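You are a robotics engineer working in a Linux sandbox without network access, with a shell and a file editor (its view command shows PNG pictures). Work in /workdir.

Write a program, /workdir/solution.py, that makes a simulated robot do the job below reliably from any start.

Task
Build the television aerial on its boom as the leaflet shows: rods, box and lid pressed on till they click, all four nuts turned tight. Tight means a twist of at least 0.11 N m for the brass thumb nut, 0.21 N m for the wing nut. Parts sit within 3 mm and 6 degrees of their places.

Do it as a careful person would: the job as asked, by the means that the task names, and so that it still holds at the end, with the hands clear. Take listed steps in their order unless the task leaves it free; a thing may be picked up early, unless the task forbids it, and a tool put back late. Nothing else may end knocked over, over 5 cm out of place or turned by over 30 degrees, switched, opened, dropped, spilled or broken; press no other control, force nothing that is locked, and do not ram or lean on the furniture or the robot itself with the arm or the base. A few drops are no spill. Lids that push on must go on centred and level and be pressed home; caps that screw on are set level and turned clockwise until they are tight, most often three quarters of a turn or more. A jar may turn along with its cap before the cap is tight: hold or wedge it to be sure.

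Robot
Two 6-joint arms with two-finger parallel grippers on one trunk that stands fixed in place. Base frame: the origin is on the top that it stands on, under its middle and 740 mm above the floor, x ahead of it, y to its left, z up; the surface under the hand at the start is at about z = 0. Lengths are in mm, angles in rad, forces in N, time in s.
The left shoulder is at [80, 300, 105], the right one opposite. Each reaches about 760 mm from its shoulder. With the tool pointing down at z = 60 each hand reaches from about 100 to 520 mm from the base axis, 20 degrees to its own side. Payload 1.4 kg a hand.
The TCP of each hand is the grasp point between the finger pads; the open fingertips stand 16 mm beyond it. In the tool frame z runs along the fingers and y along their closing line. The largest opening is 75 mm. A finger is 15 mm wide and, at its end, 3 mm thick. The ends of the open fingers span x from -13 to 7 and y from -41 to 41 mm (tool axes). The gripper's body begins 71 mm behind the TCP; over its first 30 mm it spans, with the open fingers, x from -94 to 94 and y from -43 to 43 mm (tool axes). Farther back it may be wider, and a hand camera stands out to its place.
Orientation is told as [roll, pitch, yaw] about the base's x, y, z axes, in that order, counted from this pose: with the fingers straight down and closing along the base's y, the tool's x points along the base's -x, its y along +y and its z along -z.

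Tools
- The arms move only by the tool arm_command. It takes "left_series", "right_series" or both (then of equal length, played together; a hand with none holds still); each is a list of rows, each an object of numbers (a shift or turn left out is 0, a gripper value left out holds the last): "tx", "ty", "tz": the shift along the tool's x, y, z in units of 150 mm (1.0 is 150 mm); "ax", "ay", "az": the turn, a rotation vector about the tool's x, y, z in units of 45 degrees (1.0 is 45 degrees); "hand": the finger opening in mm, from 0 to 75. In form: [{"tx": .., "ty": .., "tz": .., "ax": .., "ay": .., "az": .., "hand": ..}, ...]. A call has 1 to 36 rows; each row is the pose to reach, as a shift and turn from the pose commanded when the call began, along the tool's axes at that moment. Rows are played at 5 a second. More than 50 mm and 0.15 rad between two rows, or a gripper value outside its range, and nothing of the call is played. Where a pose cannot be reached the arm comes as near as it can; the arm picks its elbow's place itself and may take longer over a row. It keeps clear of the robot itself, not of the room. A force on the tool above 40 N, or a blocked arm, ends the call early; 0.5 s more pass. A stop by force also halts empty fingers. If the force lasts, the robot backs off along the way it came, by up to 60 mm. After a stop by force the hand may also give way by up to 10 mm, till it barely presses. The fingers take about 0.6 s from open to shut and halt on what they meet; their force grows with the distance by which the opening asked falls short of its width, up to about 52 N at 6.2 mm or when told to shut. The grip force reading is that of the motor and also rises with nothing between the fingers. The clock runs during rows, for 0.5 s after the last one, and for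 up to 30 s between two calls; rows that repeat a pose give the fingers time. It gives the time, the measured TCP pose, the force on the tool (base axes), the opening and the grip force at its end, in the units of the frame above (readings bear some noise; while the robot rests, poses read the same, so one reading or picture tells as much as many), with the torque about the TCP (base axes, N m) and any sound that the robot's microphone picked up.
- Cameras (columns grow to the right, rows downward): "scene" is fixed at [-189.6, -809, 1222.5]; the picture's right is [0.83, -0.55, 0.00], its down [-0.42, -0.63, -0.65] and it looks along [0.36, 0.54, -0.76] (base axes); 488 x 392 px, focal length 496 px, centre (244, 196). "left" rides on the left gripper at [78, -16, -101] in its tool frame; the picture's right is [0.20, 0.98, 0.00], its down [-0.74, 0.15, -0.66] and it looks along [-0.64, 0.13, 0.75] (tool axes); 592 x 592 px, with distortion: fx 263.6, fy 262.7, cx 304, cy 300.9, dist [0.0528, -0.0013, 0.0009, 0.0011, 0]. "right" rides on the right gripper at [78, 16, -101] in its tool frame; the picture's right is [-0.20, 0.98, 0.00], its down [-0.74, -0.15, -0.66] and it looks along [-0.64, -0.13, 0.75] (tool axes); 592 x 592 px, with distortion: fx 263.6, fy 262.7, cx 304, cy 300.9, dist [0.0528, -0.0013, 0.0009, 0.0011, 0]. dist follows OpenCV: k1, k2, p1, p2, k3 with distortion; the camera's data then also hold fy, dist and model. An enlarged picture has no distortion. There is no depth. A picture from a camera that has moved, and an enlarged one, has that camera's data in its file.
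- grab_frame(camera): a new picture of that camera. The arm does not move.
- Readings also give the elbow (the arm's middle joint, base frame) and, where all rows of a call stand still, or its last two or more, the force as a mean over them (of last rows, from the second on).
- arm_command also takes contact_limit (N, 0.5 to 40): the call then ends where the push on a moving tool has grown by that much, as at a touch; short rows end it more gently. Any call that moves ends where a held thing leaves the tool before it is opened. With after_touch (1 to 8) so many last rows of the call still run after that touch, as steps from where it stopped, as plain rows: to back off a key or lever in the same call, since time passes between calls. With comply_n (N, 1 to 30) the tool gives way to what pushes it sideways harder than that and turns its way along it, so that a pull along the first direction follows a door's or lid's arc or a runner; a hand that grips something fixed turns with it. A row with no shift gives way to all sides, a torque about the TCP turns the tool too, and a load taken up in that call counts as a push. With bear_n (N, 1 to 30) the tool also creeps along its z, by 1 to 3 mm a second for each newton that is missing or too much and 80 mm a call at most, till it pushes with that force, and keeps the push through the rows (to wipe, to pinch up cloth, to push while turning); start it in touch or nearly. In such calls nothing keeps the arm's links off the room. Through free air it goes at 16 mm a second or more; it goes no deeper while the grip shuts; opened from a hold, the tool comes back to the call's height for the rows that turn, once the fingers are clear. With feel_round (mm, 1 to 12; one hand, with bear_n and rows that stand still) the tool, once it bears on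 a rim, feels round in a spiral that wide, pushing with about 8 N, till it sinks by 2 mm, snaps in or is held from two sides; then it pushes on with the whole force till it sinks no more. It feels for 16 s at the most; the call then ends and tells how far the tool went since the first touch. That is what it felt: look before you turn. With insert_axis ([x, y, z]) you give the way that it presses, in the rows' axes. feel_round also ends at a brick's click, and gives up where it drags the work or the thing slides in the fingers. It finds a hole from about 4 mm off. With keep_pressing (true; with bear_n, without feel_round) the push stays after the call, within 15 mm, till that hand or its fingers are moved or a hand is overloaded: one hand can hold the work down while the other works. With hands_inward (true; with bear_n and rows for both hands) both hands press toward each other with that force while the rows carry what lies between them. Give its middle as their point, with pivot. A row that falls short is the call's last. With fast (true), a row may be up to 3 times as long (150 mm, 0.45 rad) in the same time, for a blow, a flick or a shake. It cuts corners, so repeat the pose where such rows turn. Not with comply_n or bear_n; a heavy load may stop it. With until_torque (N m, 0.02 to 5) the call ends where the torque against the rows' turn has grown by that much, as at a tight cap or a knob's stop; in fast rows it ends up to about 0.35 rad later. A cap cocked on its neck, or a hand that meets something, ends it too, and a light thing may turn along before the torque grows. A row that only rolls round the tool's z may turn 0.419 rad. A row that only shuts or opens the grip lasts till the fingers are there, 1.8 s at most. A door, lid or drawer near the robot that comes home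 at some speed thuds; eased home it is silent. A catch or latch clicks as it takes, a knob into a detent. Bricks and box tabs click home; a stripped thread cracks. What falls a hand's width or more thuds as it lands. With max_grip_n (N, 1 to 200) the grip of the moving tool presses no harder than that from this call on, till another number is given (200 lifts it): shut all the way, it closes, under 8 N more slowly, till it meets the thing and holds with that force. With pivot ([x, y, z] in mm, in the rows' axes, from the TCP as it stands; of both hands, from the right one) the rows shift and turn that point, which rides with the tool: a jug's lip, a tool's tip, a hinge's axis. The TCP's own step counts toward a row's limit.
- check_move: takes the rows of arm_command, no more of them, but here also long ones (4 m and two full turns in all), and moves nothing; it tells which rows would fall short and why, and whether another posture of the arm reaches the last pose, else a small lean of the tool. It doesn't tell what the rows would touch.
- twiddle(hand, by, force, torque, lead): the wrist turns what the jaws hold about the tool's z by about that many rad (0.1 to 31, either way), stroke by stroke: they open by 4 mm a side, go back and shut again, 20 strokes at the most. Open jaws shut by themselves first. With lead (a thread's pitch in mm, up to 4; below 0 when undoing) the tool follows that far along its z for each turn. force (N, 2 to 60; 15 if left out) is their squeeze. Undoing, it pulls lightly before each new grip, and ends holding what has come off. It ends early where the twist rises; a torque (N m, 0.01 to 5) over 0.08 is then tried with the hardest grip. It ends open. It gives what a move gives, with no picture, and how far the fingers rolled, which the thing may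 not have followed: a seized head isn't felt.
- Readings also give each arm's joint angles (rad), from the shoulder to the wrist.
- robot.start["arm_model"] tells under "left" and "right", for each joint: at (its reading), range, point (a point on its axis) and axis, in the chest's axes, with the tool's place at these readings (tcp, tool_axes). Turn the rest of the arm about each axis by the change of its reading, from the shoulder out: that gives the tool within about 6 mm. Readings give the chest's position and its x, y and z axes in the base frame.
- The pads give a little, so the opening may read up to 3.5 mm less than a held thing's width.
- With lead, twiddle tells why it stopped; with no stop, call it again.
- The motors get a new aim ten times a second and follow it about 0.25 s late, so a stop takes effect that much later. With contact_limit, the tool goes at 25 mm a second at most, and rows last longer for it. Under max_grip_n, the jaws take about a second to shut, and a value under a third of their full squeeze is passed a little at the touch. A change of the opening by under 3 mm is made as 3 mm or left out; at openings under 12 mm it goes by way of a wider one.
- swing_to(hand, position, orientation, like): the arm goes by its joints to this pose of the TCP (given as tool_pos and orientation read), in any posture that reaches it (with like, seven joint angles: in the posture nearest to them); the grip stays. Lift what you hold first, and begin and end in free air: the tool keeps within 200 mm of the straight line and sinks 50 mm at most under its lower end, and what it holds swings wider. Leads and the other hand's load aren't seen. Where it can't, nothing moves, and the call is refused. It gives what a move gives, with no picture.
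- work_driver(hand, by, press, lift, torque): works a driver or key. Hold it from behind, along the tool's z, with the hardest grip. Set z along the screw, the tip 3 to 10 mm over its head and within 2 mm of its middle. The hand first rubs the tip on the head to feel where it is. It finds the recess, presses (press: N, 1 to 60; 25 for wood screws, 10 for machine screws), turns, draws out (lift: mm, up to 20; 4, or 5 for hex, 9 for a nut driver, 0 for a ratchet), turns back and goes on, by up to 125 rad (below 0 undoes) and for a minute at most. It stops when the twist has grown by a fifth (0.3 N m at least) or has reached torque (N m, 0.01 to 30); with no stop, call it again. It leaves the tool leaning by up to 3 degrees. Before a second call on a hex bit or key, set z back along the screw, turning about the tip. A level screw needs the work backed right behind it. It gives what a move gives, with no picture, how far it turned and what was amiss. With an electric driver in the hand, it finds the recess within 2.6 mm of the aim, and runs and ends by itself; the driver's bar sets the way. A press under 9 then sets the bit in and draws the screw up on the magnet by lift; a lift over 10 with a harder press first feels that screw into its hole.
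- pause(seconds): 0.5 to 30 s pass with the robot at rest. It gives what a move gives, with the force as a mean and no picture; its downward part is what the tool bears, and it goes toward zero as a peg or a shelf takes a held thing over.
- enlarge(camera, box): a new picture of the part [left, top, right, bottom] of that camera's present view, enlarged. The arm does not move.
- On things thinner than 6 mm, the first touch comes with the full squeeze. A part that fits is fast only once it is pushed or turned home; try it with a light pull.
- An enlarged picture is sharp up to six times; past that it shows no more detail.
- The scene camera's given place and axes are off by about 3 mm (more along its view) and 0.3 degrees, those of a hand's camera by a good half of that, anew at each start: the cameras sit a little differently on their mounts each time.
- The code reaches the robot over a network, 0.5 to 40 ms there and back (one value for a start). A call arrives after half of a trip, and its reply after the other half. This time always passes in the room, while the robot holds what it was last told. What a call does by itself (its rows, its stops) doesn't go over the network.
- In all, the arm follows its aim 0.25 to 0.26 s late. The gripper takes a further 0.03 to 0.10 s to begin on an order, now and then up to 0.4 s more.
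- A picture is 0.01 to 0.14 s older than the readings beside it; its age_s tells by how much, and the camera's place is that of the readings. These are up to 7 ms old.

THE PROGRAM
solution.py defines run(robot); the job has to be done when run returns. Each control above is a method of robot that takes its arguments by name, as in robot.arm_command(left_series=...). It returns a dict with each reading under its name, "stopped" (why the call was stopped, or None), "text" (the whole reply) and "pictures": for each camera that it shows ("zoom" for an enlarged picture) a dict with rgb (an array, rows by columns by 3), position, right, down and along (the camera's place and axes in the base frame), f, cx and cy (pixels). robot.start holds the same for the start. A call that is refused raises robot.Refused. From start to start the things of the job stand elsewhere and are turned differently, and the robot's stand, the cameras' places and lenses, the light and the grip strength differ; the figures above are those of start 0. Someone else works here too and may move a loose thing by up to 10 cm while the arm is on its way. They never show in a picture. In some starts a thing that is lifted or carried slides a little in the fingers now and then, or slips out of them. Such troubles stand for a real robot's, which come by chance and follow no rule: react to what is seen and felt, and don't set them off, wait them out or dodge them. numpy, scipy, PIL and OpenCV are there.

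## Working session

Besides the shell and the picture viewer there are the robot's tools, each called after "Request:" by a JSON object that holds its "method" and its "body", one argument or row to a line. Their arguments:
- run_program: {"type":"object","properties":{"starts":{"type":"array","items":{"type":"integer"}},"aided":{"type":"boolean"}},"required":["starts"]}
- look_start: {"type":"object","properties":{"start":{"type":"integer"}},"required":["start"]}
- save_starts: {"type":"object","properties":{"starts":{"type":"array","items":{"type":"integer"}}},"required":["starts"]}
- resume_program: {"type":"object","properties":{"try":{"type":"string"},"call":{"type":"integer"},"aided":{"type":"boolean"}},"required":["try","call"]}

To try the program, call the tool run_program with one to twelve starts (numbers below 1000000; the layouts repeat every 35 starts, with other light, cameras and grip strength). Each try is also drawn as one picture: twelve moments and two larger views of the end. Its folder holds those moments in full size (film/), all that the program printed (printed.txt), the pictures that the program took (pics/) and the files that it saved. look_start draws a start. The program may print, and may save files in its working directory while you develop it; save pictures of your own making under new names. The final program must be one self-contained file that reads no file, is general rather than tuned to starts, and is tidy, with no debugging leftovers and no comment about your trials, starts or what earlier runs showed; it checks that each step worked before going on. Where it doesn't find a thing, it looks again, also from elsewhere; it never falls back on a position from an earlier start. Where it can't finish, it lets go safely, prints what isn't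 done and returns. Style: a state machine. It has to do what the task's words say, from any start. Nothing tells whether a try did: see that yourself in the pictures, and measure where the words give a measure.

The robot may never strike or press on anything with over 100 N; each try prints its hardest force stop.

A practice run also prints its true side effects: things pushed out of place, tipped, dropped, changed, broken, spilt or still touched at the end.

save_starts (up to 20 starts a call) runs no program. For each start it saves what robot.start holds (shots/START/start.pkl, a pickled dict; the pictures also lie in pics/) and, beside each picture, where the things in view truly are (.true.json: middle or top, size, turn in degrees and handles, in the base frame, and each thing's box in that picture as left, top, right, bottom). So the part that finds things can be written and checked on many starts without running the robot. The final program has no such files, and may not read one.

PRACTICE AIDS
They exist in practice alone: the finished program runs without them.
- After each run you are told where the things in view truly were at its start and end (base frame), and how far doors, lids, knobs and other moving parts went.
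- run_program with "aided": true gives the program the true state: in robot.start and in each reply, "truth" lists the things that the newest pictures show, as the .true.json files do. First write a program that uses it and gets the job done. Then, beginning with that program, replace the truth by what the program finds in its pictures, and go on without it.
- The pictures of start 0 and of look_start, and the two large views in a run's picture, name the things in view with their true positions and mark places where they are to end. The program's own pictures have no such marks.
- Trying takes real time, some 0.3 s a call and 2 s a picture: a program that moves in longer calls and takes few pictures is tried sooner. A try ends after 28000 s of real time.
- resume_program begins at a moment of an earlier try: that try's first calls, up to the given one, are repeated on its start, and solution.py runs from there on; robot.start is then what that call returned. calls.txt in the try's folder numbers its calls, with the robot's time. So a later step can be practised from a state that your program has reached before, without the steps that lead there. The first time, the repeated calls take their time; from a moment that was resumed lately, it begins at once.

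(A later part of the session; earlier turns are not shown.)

```bash
cd /workdir && ls && wc -l src/*.py dev/*.py | tail -70 && cat src/a_geom.py src/b_shapes.py
```

```text
dev
pics
runs
shots
solution.py
src
start0
summary.py
v
   215 src/a_geom.py
   146 src/b_shapes.py
   269 src/c_vision.py
   245 src/d_arm.py
   127 src/e_room.py
   139 src/f_calib.py
   193 src/g_parts.py
   218 src/h_cell.py
   301 src/i_grasp.py
   125 src/j_hands.py
    59 src/k_mount.py
    40 dev/base.py
    10 dev/build.py
    79 dev/dbg.py
    49 dev/env.py
    47 dev/kin.py
     7 dev/m1.py
    19 dev/m2.py
    11 dev/m3.py
    38 dev/m_survey.py
    11 dev/mosaic.py
    39 dev/pfit.py
    51 dev/shapes0.py
    15 dev/stats.py
     9 dev/t1.py
    40 dev/t10.py
    11 dev/t11.py
    14 dev/t12.py
    13 dev/t13.py
    10 dev/t14.py
    10 dev/t15.py
     8 dev/t16.py
     9 dev/t17.py
     4 dev/t18.py
     6 dev/t19.py
    24 dev/t2.py
    11 dev/t20.py
    14 dev/t21.py
    10 dev/t22.py
    10 dev/t23.py
    17 dev/t24.py
     2 dev/t25.py
    30 dev/t26.py
    18 dev/t27.py
    43 dev/t28.py
     7 dev/t29.py
    30 dev/t3.py
    21 dev/t30.py
     4 dev/t31.py
    34 dev/t32.py
    13 dev/t33.py
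    27 dev/t4.py
    27 dev/t5.py
    36 dev/t6.py
     5 dev/t7.py
    20 dev/t8.py
    36 dev/t9.py
    10 dev/vw.py
  3036 total
import functools
import itertools
import math
from dataclasses import dataclass, field

import cv2
import numpy as np
from scipy.spatial import ConvexHull
from scipy.spatial.transform import Rotation

# ---------------------------------------------------------------------------
# Rigid motions (4 x 4 matrices, mm and rad)
# ---------------------------------------------------------------------------

X, Y, Z = np.eye(3)
DEG = math.pi / 180
DOWN = np.diag([-1.0, 1.0, -1.0])          # tool axes at orientation [0, 0, 0]


def norm(v):
    return math.sqrt(float(np.dot(v, v)))


def unit(v):
    return np.asarray(v, float) / max(norm(v), 1e-12)


def cross(a, b):
    return np.array([a[1] * b[2] - a[2] * b[1], a[2] * b[0] - a[0] * b[2], a[0] * b[1] - a[1] * b[0]])


def rot(v):
    """Rotation matrix of a rotation vector."""
    return cv2.Rodrigues(np.array(v, float))[0]


def rotvec(R):
    return Rotation.from_matrix(R).as_rotvec()


def pose(p=(0, 0, 0), R=None):
    T = np.eye(4)
    T[:3, 3] = p
    if R is not None:
        T[:3, :3] = R
    return T


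def shift(x, y, z):
    return pose((x, y, z))


def turn(axis, angle):
    return pose(R=rot(np.asarray(axis, float) * angle))


def inv(T):
    return pose(-T[:3, :3].T @ T[:3, 3], T[:3, :3].T)


def carry(T, P):
    return np.asarray(P, float) @ T[:3, :3].T + T[:3, 3]


def carry_all(poses, P):
    """The points, carried by each of a stack of poses."""
    return P @ poses[..., :3, :3].swapaxes(-1, -2) + poses[..., None, :3, 3]


def nudge(T, d):
    """T shifted by d[:3] and turned by d[3:] about its own origin, along the outer axes."""
    return pose(T[:3, 3] + d[:3], rot(d[3:]) @ T[:3, :3])


def gap(A, B):
    """The nudge that takes A to B."""
    return np.r_[B[:3, 3] - A[:3, 3], rotvec(B[:3, :3] @ A[:3, :3].T)]


def lever(arm):
    """Turns a nudge about one point into the same nudge about the point that lies arm beyond it."""
    M = np.eye(6)
    M[:3, 3:] = np.cross(np.eye(3), arm).T
    return M


def apart(A, B):
    """Distance and angle between two poses."""
    d = gap(A, B)
    return norm(d[:3]), norm(d[3:])


def angle_between(a, b):
    return math.atan2(norm(cross(a, b)), float(np.dot(a, b)))


def wrap(a):
    return (a + math.pi) % (2 * math.pi) - math.pi


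# ---------------------------------------------------------------------------
# Shapes: unions of convex pieces, with the edges that a camera can see
# ---------------------------------------------------------------------------

class Piece:
    """A convex solid.  An edge is a row of: two ends, two face normals, a crease flag."""

    def __init__(self, points, tone, along=None, creases=True):
        points = np.asarray(points, float)
        hull = ConvexHull(points)
        eq = hull.equations
        rows = []
        for i, (tri, beside) in enumerate(zip(hull.simplices, hull.neighbors)):
            for k, j in enumerate(beside):
                bend = eq[i, :3] @ eq[j, :3]
                a, b = points[np.delete(tri, k)]
                if j > i and bend < 0.99999 and (along is None or abs(unit(b - a) @ along) > 0.9):
                    rows.append(np.r_[a, b, eq[i, :3], eq[j, :3], creases and bend < 0.9])
        self.edges, self.tone, self.weight = np.array(rows), tone, 1.0
        self.points, self.triangles = points[hull.vertices], points[hull.simplices]
        self.planes, self.volume = np.unique(eq.round(5), axis=0), hull.volume
        self.centre = (points.min(0) + points.max(0)) / 2
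        self.radius = np.linalg.norm(points - self.centre, axis=1).max()


class Rim:
    """The edge round an opening in a flat face."""

    def __init__(self, corners, normal, weight=1.0):
        n = np.tile(unit(normal), (len(corners), 1))
        self.edges = np.c_[corners, np.roll(corners, 1, 0), n, n, np.ones(len(corners))]
        self.tone, self.weight, self.points = "hole", weight, None


def hole(centre, normal, radius, weight=1.5):
    return Rim(circle(centre, normal, radius, 16), normal, weight)


def circle(centre, normal, radius, n=20):
    normal = unit(normal)
    u = unit(cross(normal, X if abs(normal[0]) < 0.8 else Y))
    a = np.arange(n)[:, None] * 2 * math.pi / n
    return centre + radius * (1 + 3.3 / n ** 2) * (np.cos(a) * u + np.sin(a) * cross(normal, u))


def box(xs, ys, zs, tone, rounding=0.0):
    corners = np.array(list(itertools.product(sorted(xs), sorted(ys), sorted(zs))), float)
    if not rounding:
        return Piece(corners, tone)
    out = np.sign(corners - corners.mean(0))
    ways = [unit(w) for w in itertools.product((0, 1), repeat=3) if any(w)]
    return Piece([c + rounding * s * (1.03 * w - 1) for c, s in zip(corners, out) for w in ways],
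                 tone, creases=False)


def tube(a, b, radius, tone, ends=True, end_radius=None):
    a, b = np.array(a, float), np.array(b, float)
    points = np.r_[circle(a, b - a, radius), circle(b, b - a, end_radius or radius)]
    return Piece(points, tone, None if ends else unit(b - a))


def prism(outline, axis, span, tone):
    """A flat outline, given in the other two axes, drawn out along one axis."""
    return Piece([np.insert(np.array(p, float), axis, s) for p in outline for s in span], tone)


def weighted(weight, item):
    """The item, with its edges counting this much in a fit."""
    item.weight = weight
    return item


class Shape:
    def __init__(self, *items):
        self.pieces = [p for p in items if p.points is not None]
        self.edges = np.vstack([np.c_[p.edges, np.full(len(p.edges), p.weight)] for p in items])
        self.tones = np.concatenate([[p.tone] * len(p.edges) for p in items])
        self.points = np.vstack([p.points for p in self.pieces])
        self.centres = np.array([p.centre for p in self.pieces])
        self.radii = np.array([p.radius for p in self.pieces])
        self.radius = np.linalg.norm(self.points, axis=1).max()

    def hides(self, P, eye, margin=-0.06):
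        """Which of the points P lie behind or inside the shape, seen from the eye."""
        hidden = np.zeros(len(P), bool)
        ray = eye - P
        length = np.einsum("ij,ij->i", ray, ray)
        for piece in self.pieces:
            to = piece.centre - P
            t = np.clip(np.einsum("ij,ij->i", to, ray) / length, 0, 1)
            off = to - t[:, None] * ray
            near = np.flatnonzero(~hidden & (np.einsum("ij,ij->i", off, off) < (piece.radius + 1 + margin) ** 2))
            if len(near):
                height = P[near] @ piece.planes[:, :3].T + piece.planes[:, 3] - margin
                rate = ray[near] @ piece.planes[:, :3].T
                t = -height / np.where(np.abs(rate) < 1e-9, 1e-9, rate)
                enter = np.where(rate <= -1e-9, t, 0).max(1)
                hidden[near] = np.maximum(enter, 0) < np.where(rate > -1e-9, t, 1).min(1)
        return hidden

    def skin(self, spacing):
        """Points spread over the surface, about this far apart."""
        points, triangles = [self.points], np.vstack([p.triangles for p in self.pieces])
        steps = 1 + (1.5 * np.linalg.norm(triangles - np.roll(triangles, 1, 1), axis=2).max(1) / spacing).astype(int)
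        for n in np.unique(steps):
            i, j = np.triu_indices(n + 1)
            points.append((np.c_[i, j - i, n - j] / n @ triangles[steps == n]).reshape(-1, 3))
        points = np.vstack(points)
        return points[np.unique(np.floor(points / spacing) @ (1e6, 1e3, 1), return_index=True)[1]]

    def distance(self, P):
        """A lower bound of each point's distance from the shape (below 0 inside)."""
        return np.min([(P @ p.planes[:, :3].T + p.planes[:, 3]).max(1) for p in self.pieces], axis=0)


# ---------------------------------------------------------------------------
# The gripper, in the tool's frame
# ---------------------------------------------------------------------------

TIP = 15.0                                   # the fingertips, along the tool's z
CAMERA = {"left": pose((77.8, -16.1, -101.4), rot(np.array([-34.36, -27.96, 74.72]) * DEG)),
          "right": pose((77.8, 16.1, -101.4), rot(np.array([-29.5, -36.25, 96.8]) * DEG))}


def finger_pieces(opening):
    pieces = []
    for s in (1, -1):
        def section(z, xs, ys):
            return [(x, s * (opening / 2 + y), z) for x in xs for y in ys]

        pieces += [Piece(section(14.8, (5.5, -5.1), (0, 2.7)) + section(7.3, (6.1,), (0, 4))
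                         + section(1.2, (-17.3,), (0,)) + section(-12.1, (5.9, -29.3), (0.8, 7.3)),
                         "black", creases=False),
                   Piece(section(-11.1, (5.9, -28.6), (0.8, 6.9)) + section(-51.2, (5.7, -64.8), (3.2, 23.9)),
                         "black", creases=False)]
    return pieces


@functools.lru_cache(200)
def fingers(opening):
    """The two fingers, with only the edges that stand out against what lies behind them."""
    shape = Shape(*finger_pieces(opening))
    za, zb = shape.edges[:, 2], shape.edges[:, 5]
    keep = (np.abs(za - zb) > 0.01) | (za > 0)
    shape.edges, shape.tones = shape.edges[keep], shape.tones[keep]
    return shape


@functools.lru_cache(200)
def gripper(opening):
    """All of the hand that its camera can see."""
    half = opening / 2 + 26
    return Shape(*finger_pieces(opening), box((-95, 8), (-half, half), (-74, -63), "black"),
                 box((-90, 8), (-46, 46), (-92, -72), "black"), tube((-44, 0, -90), (-44, 0, -200), 31, "black"),
                 *[box((-68, 7), (s * (opening / 2 + 3), s * half), (-64, -50), "black") for s in (1, -1)])


@functools.lru_cache(200)
def hand_points(opening):
    """Points on the fingers, and on the rest of the hand with its camera and wrist."""
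    rest = Shape(*gripper(opening).pieces[4:], tube((-44, 0, -125), (78, 0, -104), 8, "black"),
                 box((63, 93), (-31, 31), (-116, -86), "black"), box((-120, -10), (-35, 35), (-200, -135), "black"))
    return fingers(opening).skin(4), rest.skin(14)


# ---------------------------------------------------------------------------
# The boom and the parts.  The boom's frame lies on the table under its middle, with y toward the
# clamp studs; each part's frame has the same axes once the part is in its place.
# ---------------------------------------------------------------------------

BOOM_TOP, STUD_TOP = 31.0, 75.0
STUDS = (261.5, 209.5)
REFLECTOR_HOLE, BOX_HOLE = 169.8, 91.0
ROD_HOLES = tuple(39.2 - 42.85 * k for k in range(8))
TERMINALS = (22.0, -22.0)
GLEAM = 1.5                                  # radius of the part of a bright tube that stands out against the wood


def boom_items(slender=0.5):
    """The boom in its cradle; the long edges, which tell nothing along the boom, count for less."""
    items = [weighted(slender, box((-7.5, 7.5), (-277.5, 277.5), (16, BOOM_TOP), "metal")),
             weighted(0.6 * slender, box((-23.6, 23.6), (-288, 288), (0, 7.4), "wood"))]
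    for s in (1, -1):
        items.append(box((-14.6, 14.6), (s * 277.5, s * 287.3), (6, 25.5), "wood"))
        items += [box((s * 7.8, s * 19.8), (y - 6, y + 6), (6, 27.8), "wood") for y in (235.6, -25.1, -239.2)]
    for y in STUDS:
        items += [tube((0, y, 30), (0, y, 74), 2.7, "metal", ends=False),
                  tube((0, y, 74), (0, y, STUD_TOP), 2.7, "metal", end_radius=1.7)]
    return items + [hole((0, y, BOOM_TOP), Z, 2.2, 4) for y in (REFLECTOR_HOLE, BOX_HOLE, *ROD_HOLES)]


def rod_shape(half, tone):
    items = [box((-12, 12), (-8, 8), (0, 16), tone, 1.9), tube((0, 0, 1), (0, 0, -4.9), 2.4, tone, ends=False),
             tube((0, 0, -4.9), (0, 0, -5.9), 2.4, tone, end_radius=1.4)]
    for s in (1, -1):
        items += [prism([(s * 7.8, 0), (s * 12, 0), (s * 12, -11), (s * 9.3, -11), (s * 7.8, -8)], 1, (-8, 8), tone),
                  weighted(0.3, tube((s * 11, 0, 5), (s * (half - 2.8), 0, 5), GLEAM, "metal", ends=False)),
                  weighted(1.5, tube((s * (half - 2.8), 0, 5), (s * (half + 2.8), 0, 5), 3.05, tone))]
    return Shape(*items)


def block_shape():
    items = []
    for s in (1, -1):
        items += [tube((0, s * 26, 0), (0, s * 26, 22), 10, "black"), hole((0, s * 26, 22), Z, 3.4),
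                  prism([(0, 0), (s * 21, 0), (s * 21, 20), (s * 14, 20), (0, 7)], 0, (-9, 9), "black")]
    return Shape(*items)


def strap_shape():
    items = [prism([(-8, 16), (8, 16), (6.5, 12), (-6.5, 12)], 0, (-9, 9), "steel")]
    for s in (1, -1):
        items += [tube((0, s * 26, 0), (0, s * 26, 4), 10, "steel"), hole((0, s * 26, 4), Z, 3.4),
                  prism([(s * 8, 16), (s * 6.5, 12), (s * 17, 0.3), (s * 19, 4)], 0, (-9, 9), "steel")]
    return Shape(*items)


def wing_nut_shape():
    wings = [prism([(s * 4.5, 2.5), (s * 15, 13), (s * 15, 22), (s * 9, 22), (s * 4.7, 11)], 1, (-1.5, 1.5), "steel")
             for s in (1, -1)]
    return Shape(tube((0, 0, 0), (0, 0, 9), 6, "steel"), hole((0, 0, 0), -Z, 4), hole((0, 0, 9), Z, 3), *wings)


def thumb_nut_shape():
    return Shape(tube((0, 0, 0), (0, 0, 17), 7, "brass"), hole((0, 0, 17), Z, 2.05), hole((0, 0, 0), -Z, 3))


def base_shape():
    items = [box((-38.5, 38.5), (-21.5, 21.5), (0, 2), "yellow"), box((-35, 35), (-17.8, 17.8), (0, 8.3), "yellow", 1.5)]
    for x in TERMINALS:
        items += [tube((x, 0, 8), (x, 0, 25), 1.9, "brass", ends=False),
                  tube((x, 0, 25), (x, 0, 26), 1.9, "brass", end_radius=1.1),
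                  box((math.copysign(7.8, x), math.copysign(11.8, x)), (-15, 15), (-12, 0), "yellow")]
    return Shape(*items)


def dipole_shape():
    items = [box((-11.8, 11.8), (-6.9, 6.9), (0, 28), "black", 1.8)]
    for s in (1, -1):
        bend = [(s * (82.5 + 17.7 * math.sin(a)), 17.7 * (math.cos(a) - 1), 11.5) for a in np.linspace(0, math.pi, 8)]
        path = [(s * 11, 0, 11.5), *bend, (s * 28, -35.4, 11.5)]
        items += [weighted(0.3, tube(a, b, GLEAM, "metal", ends=False)) for a, b in zip(path, path[1:])]
        items += [tube((s * 22, -35.4, 8.6), (s * 22, -35.4, 13.4), 6.8, "metal"), hole((s * 22, -35.4, 13.4), Z, 2.1)]
    return Shape(*items)


def board_shape():
    return Shape(box((-29, 29), (-11, 11), (0, 1.6), "green"), box((-6, 6), (-7.2, 7.2), (0.6, 13), "black", 2.8),
                 *[hole((x, 0, 1.6), Z, 2.5) for x in TERMINALS])


def lid_shape():
    mouth = np.array([(x, y, 0) for x, y in ((-36, -19), (36, -19), (36, 19), (-36, 19))])
    return Shape(box((-38.5, 38.5), (-21.5, 21.5), (0, 35), "yellow"), Rim(mouth, -Z))


BOOM = Shape(*boom_items())
STEP = Shape(box((-15, 65), (315, 377), (0, 6), "wood"), box((-15, 65), (315, 338), (5, 14), "wood"))
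LEAFLET = Shape(prism([(0, 0), (3, 0), (145, 265), (142, 265)], 1, (-212, 212), "white"))
```

```bash
cd /workdir && cat src/d_arm.py
```

```text
# ---------------------------------------------------------------------------
# An arm: its kinematics, the errors of its readings, and moving it in spite of friction
# ---------------------------------------------------------------------------

LINKS = np.array([(0, 0, 0), (20, 0, 105), (0, 0, 264), (-60, 0, 245), (0, 0, 74), (0, 0, 0)], float)
WRIST_TO_TCP = np.array([44.0, 0.0, 166.4])
STIFFNESS = np.array([80, 80, 80, 10, 10, 10.0])                    # N m / rad
PLAY = np.array([0.13, 0.06, 0.03, 0.025, 0.07, 0.05]) * DEG        # between a motor and its link
# Errors of the readings: six joint zeros (rad), the base's place (mm), and four joints' sag (rad / N m).
ERROR_MEAN = np.r_[np.zeros(9), np.array([0.08, 0.0, 0.44, 0.45]) * DEG]
ERROR_SPREAD = np.r_[np.array([1, 1, 1, 2.5, 2.5, 2.5]) * DEG, 5, 5, 4, np.array([0.04, 0.06, 0.15, 0.3]) * DEG]


class Trouble(Exception):
    """A step has not gone as planned."""


def turns_about(axis, angles):
    """Rotation matrices about the x, y or z axis (0, 1 or 2)."""
    i, j = (axis + 1) % 3, (axis + 2) % 3
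    R = np.zeros(np.shape(angles) + (3, 3))
    R[..., axis, axis] = 1
    R[..., i, i] = R[..., j, j] = np.cos(angles)
    R[..., j, i] = np.sin(angles)
    R[..., i, j] = -np.sin(angles)
    return R


class Kinematics:
    """All methods take one posture or pose, or a stack of them."""

    def __init__(self, model, chest):
        joints = [0, 1, 3, 4, 5, 6]
        self.base = np.r_[np.add(model["point"][0], chest)[:2], 0.0]
        self.mirror = math.copysign(1, self.base[1])
        self.limits = np.array(model["range"])[joints].T
        self.signs = np.array([-self.mirror, 1, 1, 1, -self.mirror, -self.mirror])
        self.errors = ERROR_MEAN.copy()

    def chain(self, q):
        """The tool's pose as the robot reckons it, and each joint's place and axis."""
        angles = (q - np.array([0, 0, 0, 0, math.pi / 2, 0])) * self.signs
        R, p, places, axes = np.eye(3), self.base + np.zeros(q.shape[:-1] + (3,)), [], []
        for i, axis in enumerate((2, 1, 1, 1, 0, 2)):
            p = p + R @ LINKS[i]
            R = R @ turns_about(axis, angles[..., i])
            places.append(p)
            axes.append(R[..., axis] * self.signs[i])
        T = np.zeros(q.shape[:-1] + (4, 4))
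        T[..., :3, :3], T[..., :3, 3], T[..., 3, 3] = R, p + R @ WRIST_TO_TCP, 1
        return T, np.stack(places, -2), np.stack(axes, -2)

    def jacobian(self, q):
        T, places, axes = self.chain(q)
        return np.concatenate([np.cross(axes, T[..., None, :3, 3] - places), axes], -1).swapaxes(-1, -2)

    def weight_torques(self, q):
        """Torques (N m) of the arm's own weight on its four middle joints."""
        T, places, axes = self.chain(q)
        ends = np.concatenate([places[..., 2:, :], T[..., None, :3, 3]], -2)
        middles, masses = (places[..., 1:, :] + ends) / 2, np.array([1.2, 1.0, 0.4, 0.4, 0.7])
        moments = [np.einsum("k,...kj->...j", masses[i:], middles[..., i:, :] - places[..., i + 1, None, :])
                   for i in range(4)]
        return np.sum(np.cross(np.stack(moments, -2), -9.81e-3 * Z) * axes[..., 1:5, :], -1)

    def bend(self, q):
        """True joint angles less the read ones."""
        bend = self.errors[:6] + np.zeros_like(q)
        bend[..., 1:5] += self.errors[9:] * self.weight_torques(q)
        return bend

    def pose_at(self, q):
        """The tool's true pose at these readings."""
        T = self.chain(q + self.bend(q))[0]
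        T[..., :3, 3] += self.errors[6:9]
        return T

    def error_slopes(self, q):
        """The tool's nudge for a unit of each error."""
        J = self.jacobian(q + self.bend(q))
        return np.c_[J, np.eye(6, 3), J[:, 1:5] * self.weight_torques(q)]

    def solve(self, T):
        """The readings at which the tool truly has this pose, and their margin to the joints' ends (rad)."""
        R = T[..., :3, :3]
        x, y, z = np.moveaxis(T[..., :3, 3] - R @ WRIST_TO_TCP - self.base - self.errors[6:9], -1, 0)
        azimuth = np.arctan2(y, x)
        R = turns_about(2, -azimuth) @ R
        pitch = np.arctan2(R[..., 0, 2], R[..., 2, 2]) % (2 * math.pi)
        out = np.hypot(x, y) - LINKS[4, 2] * np.sin(pitch) - LINKS[1, 0]
        up = z - LINKS[4, 2] * np.cos(pitch) - LINKS[1, 2]
        upper, fore = norm(LINKS[2]), norm(LINKS[3])
        stretch = (out ** 2 + up ** 2 - upper ** 2 - fore ** 2) / (2 * upper * fore)
        fold = np.arccos(np.clip(stretch, -1, 1))
        shoulder = np.arctan2(out, up) - np.arctan2(fore * np.sin(fold), upper + fore * np.cos(fold))
        elbow = fold - math.atan2(LINKS[3, 0], LINKS[3, 2])
        q = np.stack([azimuth, shoulder, elbow, pitch - shoulder - elbow, -np.arcsin(np.clip(R[..., 1, 2], -1, 1)),
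                      np.arctan2(R[..., 1, 0], R[..., 1, 1])], -1) * self.signs
        q[..., 4] += math.pi / 2
        q -= self.bend(q - self.bend(q))
        margin = np.minimum(q - self.limits[0], self.limits[1] - q).min(-1)
        return q, np.minimum(margin, np.minimum(1.5 * (0.985 - stretch), shoulder + 0.75))


def line_between(A, B, step_mm=30.0, step_rad=0.1):
    """Poses along the straight way from A to B, without A."""
    d = gap(A, B)
    n = max(1, math.ceil(max(norm(d[:3]) / step_mm, norm(d[3:]) / step_rad)))
    return np.array([nudge(A, d * k / n) for k in range(1, n + 1)])


class Arm(Kinematics):
    """The motors stop short of their aim by their friction, so each row leads its goal by that much."""

    def __init__(self, robot, side):
        super().__init__(robot.start["arm_model"][side], robot.start["chest position"])
        self.robot, self.side = robot, side
        self.mount = CAMERA[side]
        self.friction = np.array([4.5, 13, 11, 12, 11, 9]) * 1e-3
        self.droop = np.zeros(6)
        self.slack = np.zeros(6)              # on which side of its play each link is, -1 to 1
        self.motors = None
        self.note(robot.start)
        self.aim, self.aim_known = self.motors.copy(), False
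        self.hand = self.opening

    def note(self, reply):
        """Take over the readings of a reply."""
        motors = np.array(reply[self.side + "_joint angles"])[[0, 1, 3, 4, 5, 6]]
        if self.motors is not None:
            self.slack = np.clip(self.slack + (motors - self.motors) / PLAY, -1, 1)
        self.motors, self.q = motors, motors - PLAY * self.slack
        self.pose = self.pose_at(self.q)
        self.opening = reply[self.side + "_finger_gap"]
        self.force = np.array(reply.get(self.side + "_mean force", reply[self.side + "_contact_force"]))
        self.reply = reply

    def call(self, tool, **arguments):
        try:
            reply = getattr(self.robot, tool)(**arguments)
        except self.robot.Refused as refusal:
            raise Trouble(f"{tool} was refused: {refusal}") from refusal
        if self.side + "_joint angles" in reply:
            self.note(reply)
        return reply

    def send(self, aims, hand=None, **options):
        """Play these joint aims as rows.  Returns why the robot stopped early, or None."""
        for first in range(0, len(aims), 36):
            chunk = np.array(aims[first:first + 36])
            rows = []
            for T in inv(self.chain(self.aim)[0]) @ self.chain(chunk)[0]:
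                numbers = np.r_[T[:3, 3] / 150, rotvec(T[:3, :3]) / (45 * DEG)]
                rows.append(dict(zip(("tx", "ty", "tz", "ax", "ay", "az"), numbers.tolist())))
            if hand is not None:
                rows[0]["hand"] = self.hand = float(hand)
            stopped = self.call("arm_command", **{self.side + "_series": rows}, **options)["stopped"]
            self.aim = chunk[-1]
            if stopped:
                self.aim, self.aim_known = self.motors.copy(), False
                return stopped
        return None

    def anchor(self):
        """Give the robot an absolute aim, where the arm is now.  Only for free air."""
        aim = np.clip(self.motors, self.limits[0] + 0.02, self.limits[1] - 0.02)
        T = self.chain(aim)[0]
        self.call("swing_to", hand=self.side, position=T[:3, 3].tolist(), like=np.insert(aim, 2, 0).tolist(),
                  orientation=Rotation.from_matrix(T[:3, :3] @ DOWN).as_euler("xyz").tolist())
        self.aim, self.aim_known = aim, True

    def follow(self, path, push=None, free=False, **options):
        """Go through these postures.  push gives a force (N) to bear with, for all rows or for each."""
        path = np.atleast_2d(path)
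        pushes = np.broadcast_to(np.zeros(3) if push is None else push, (len(path), 3))
        loads = np.einsum("kij,ki->kj", self.jacobian(path)[:, :3], pushes) / 1000 / STIFFNESS
        held, way, aims = self.q.copy(), np.zeros(6), []
        for q, load in zip(path, loads):
            moves = np.abs(q - held) > 1.1e-3
            way[moves], held[moves] = np.sign(q - held)[moves], q[moves]
            aims.append(held + way * (self.friction + PLAY) + load - self.droop)
        rest = aims[-1] - way * self.friction
        before, rows = self.aim, []
        for aim in aims + [aims[-1], rest]:
            aim = np.clip(aim, self.limits[0] + 0.003, self.limits[1] - 0.003)
            distance, angle = apart(*self.chain(np.array([before, aim]))[0])
            n = 1 + int(max(distance / 44, angle / 0.13))
            rows += [before + (aim - before) * k / n for k in range(1, n + 1)]
            before = aim
        start = self.q
        stopped = self.send(rows, **options)
        if free and self.aim_known:
            miss = self.q - path[-1]
            if np.abs(miss).max() > 0.035:
                self.aim_known = False
            else:
                far = np.abs(path[-1] - (path[-3] if len(path) > 2 else start)) > 0.01
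                self.friction = np.clip(self.friction - 0.15 * far * way * miss, 0.002, 0.04)
                self.droop += 0.15 * far * miss
        return stopped

    def glide(self, T, step_mm=30.0, step_rad=0.1, **options):
        """Take the tool to a pose along a straight line."""
        path, margin = self.solve(line_between(self.pose, T, step_mm, step_rad))
        if margin.min() < -0.03:
            raise Trouble("a pose is out of reach")
        return self.follow(path, **options)

    def settle(self, T, within=0.5, tries=3):
        """Correct what is left between the tool and a pose close by."""
        for _ in range(tries):
            distance, angle = apart(self.pose, T)
            if distance < within and angle < 0.01:
                break
            self.glide(T)

    def grip(self, opening, **options):
        """Open or shut the fingers, and give them time to get there."""
        self.send([self.aim] * 4, hand=opening, **options)

    def look(self, points=None, border=1.15):
        """A picture of the hand's camera; enlarged round these points, if any are given."""
        box_px = None if points is None else self.frame_round(points, border)
        if box_px is None:
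            view = View(self.call("grab_frame", camera=self.side)["pictures"][self.side])
        else:
            view = View(self.call("enlarge", camera=self.side, box=box_px)["pictures"]["zoom"])
        view.pose = self.pose @ self.mount
        return view

    def frame_round(self, points, border):
        """The square part of the picture that holds these points, or None if that is most of it."""
        uv = self.lens.pixels(carry(inv(self.pose @ self.mount), points))
        low, high = np.clip(uv.min(0), 0, self.lens.size), np.clip(uv.max(0), 0, self.lens.size)
        side = max(border * (high - low).max(), self.lens.size[0] / 6)
        if side > 0.75 * self.lens.size[0]:
            return None
        corner = np.clip((low + high - side) / 2, 0, self.lens.size - side)
        return [int(v) for v in (*corner, *(corner + side))]

    def lens(self):
        return View(self.robot.start["pictures"][self.side])
```

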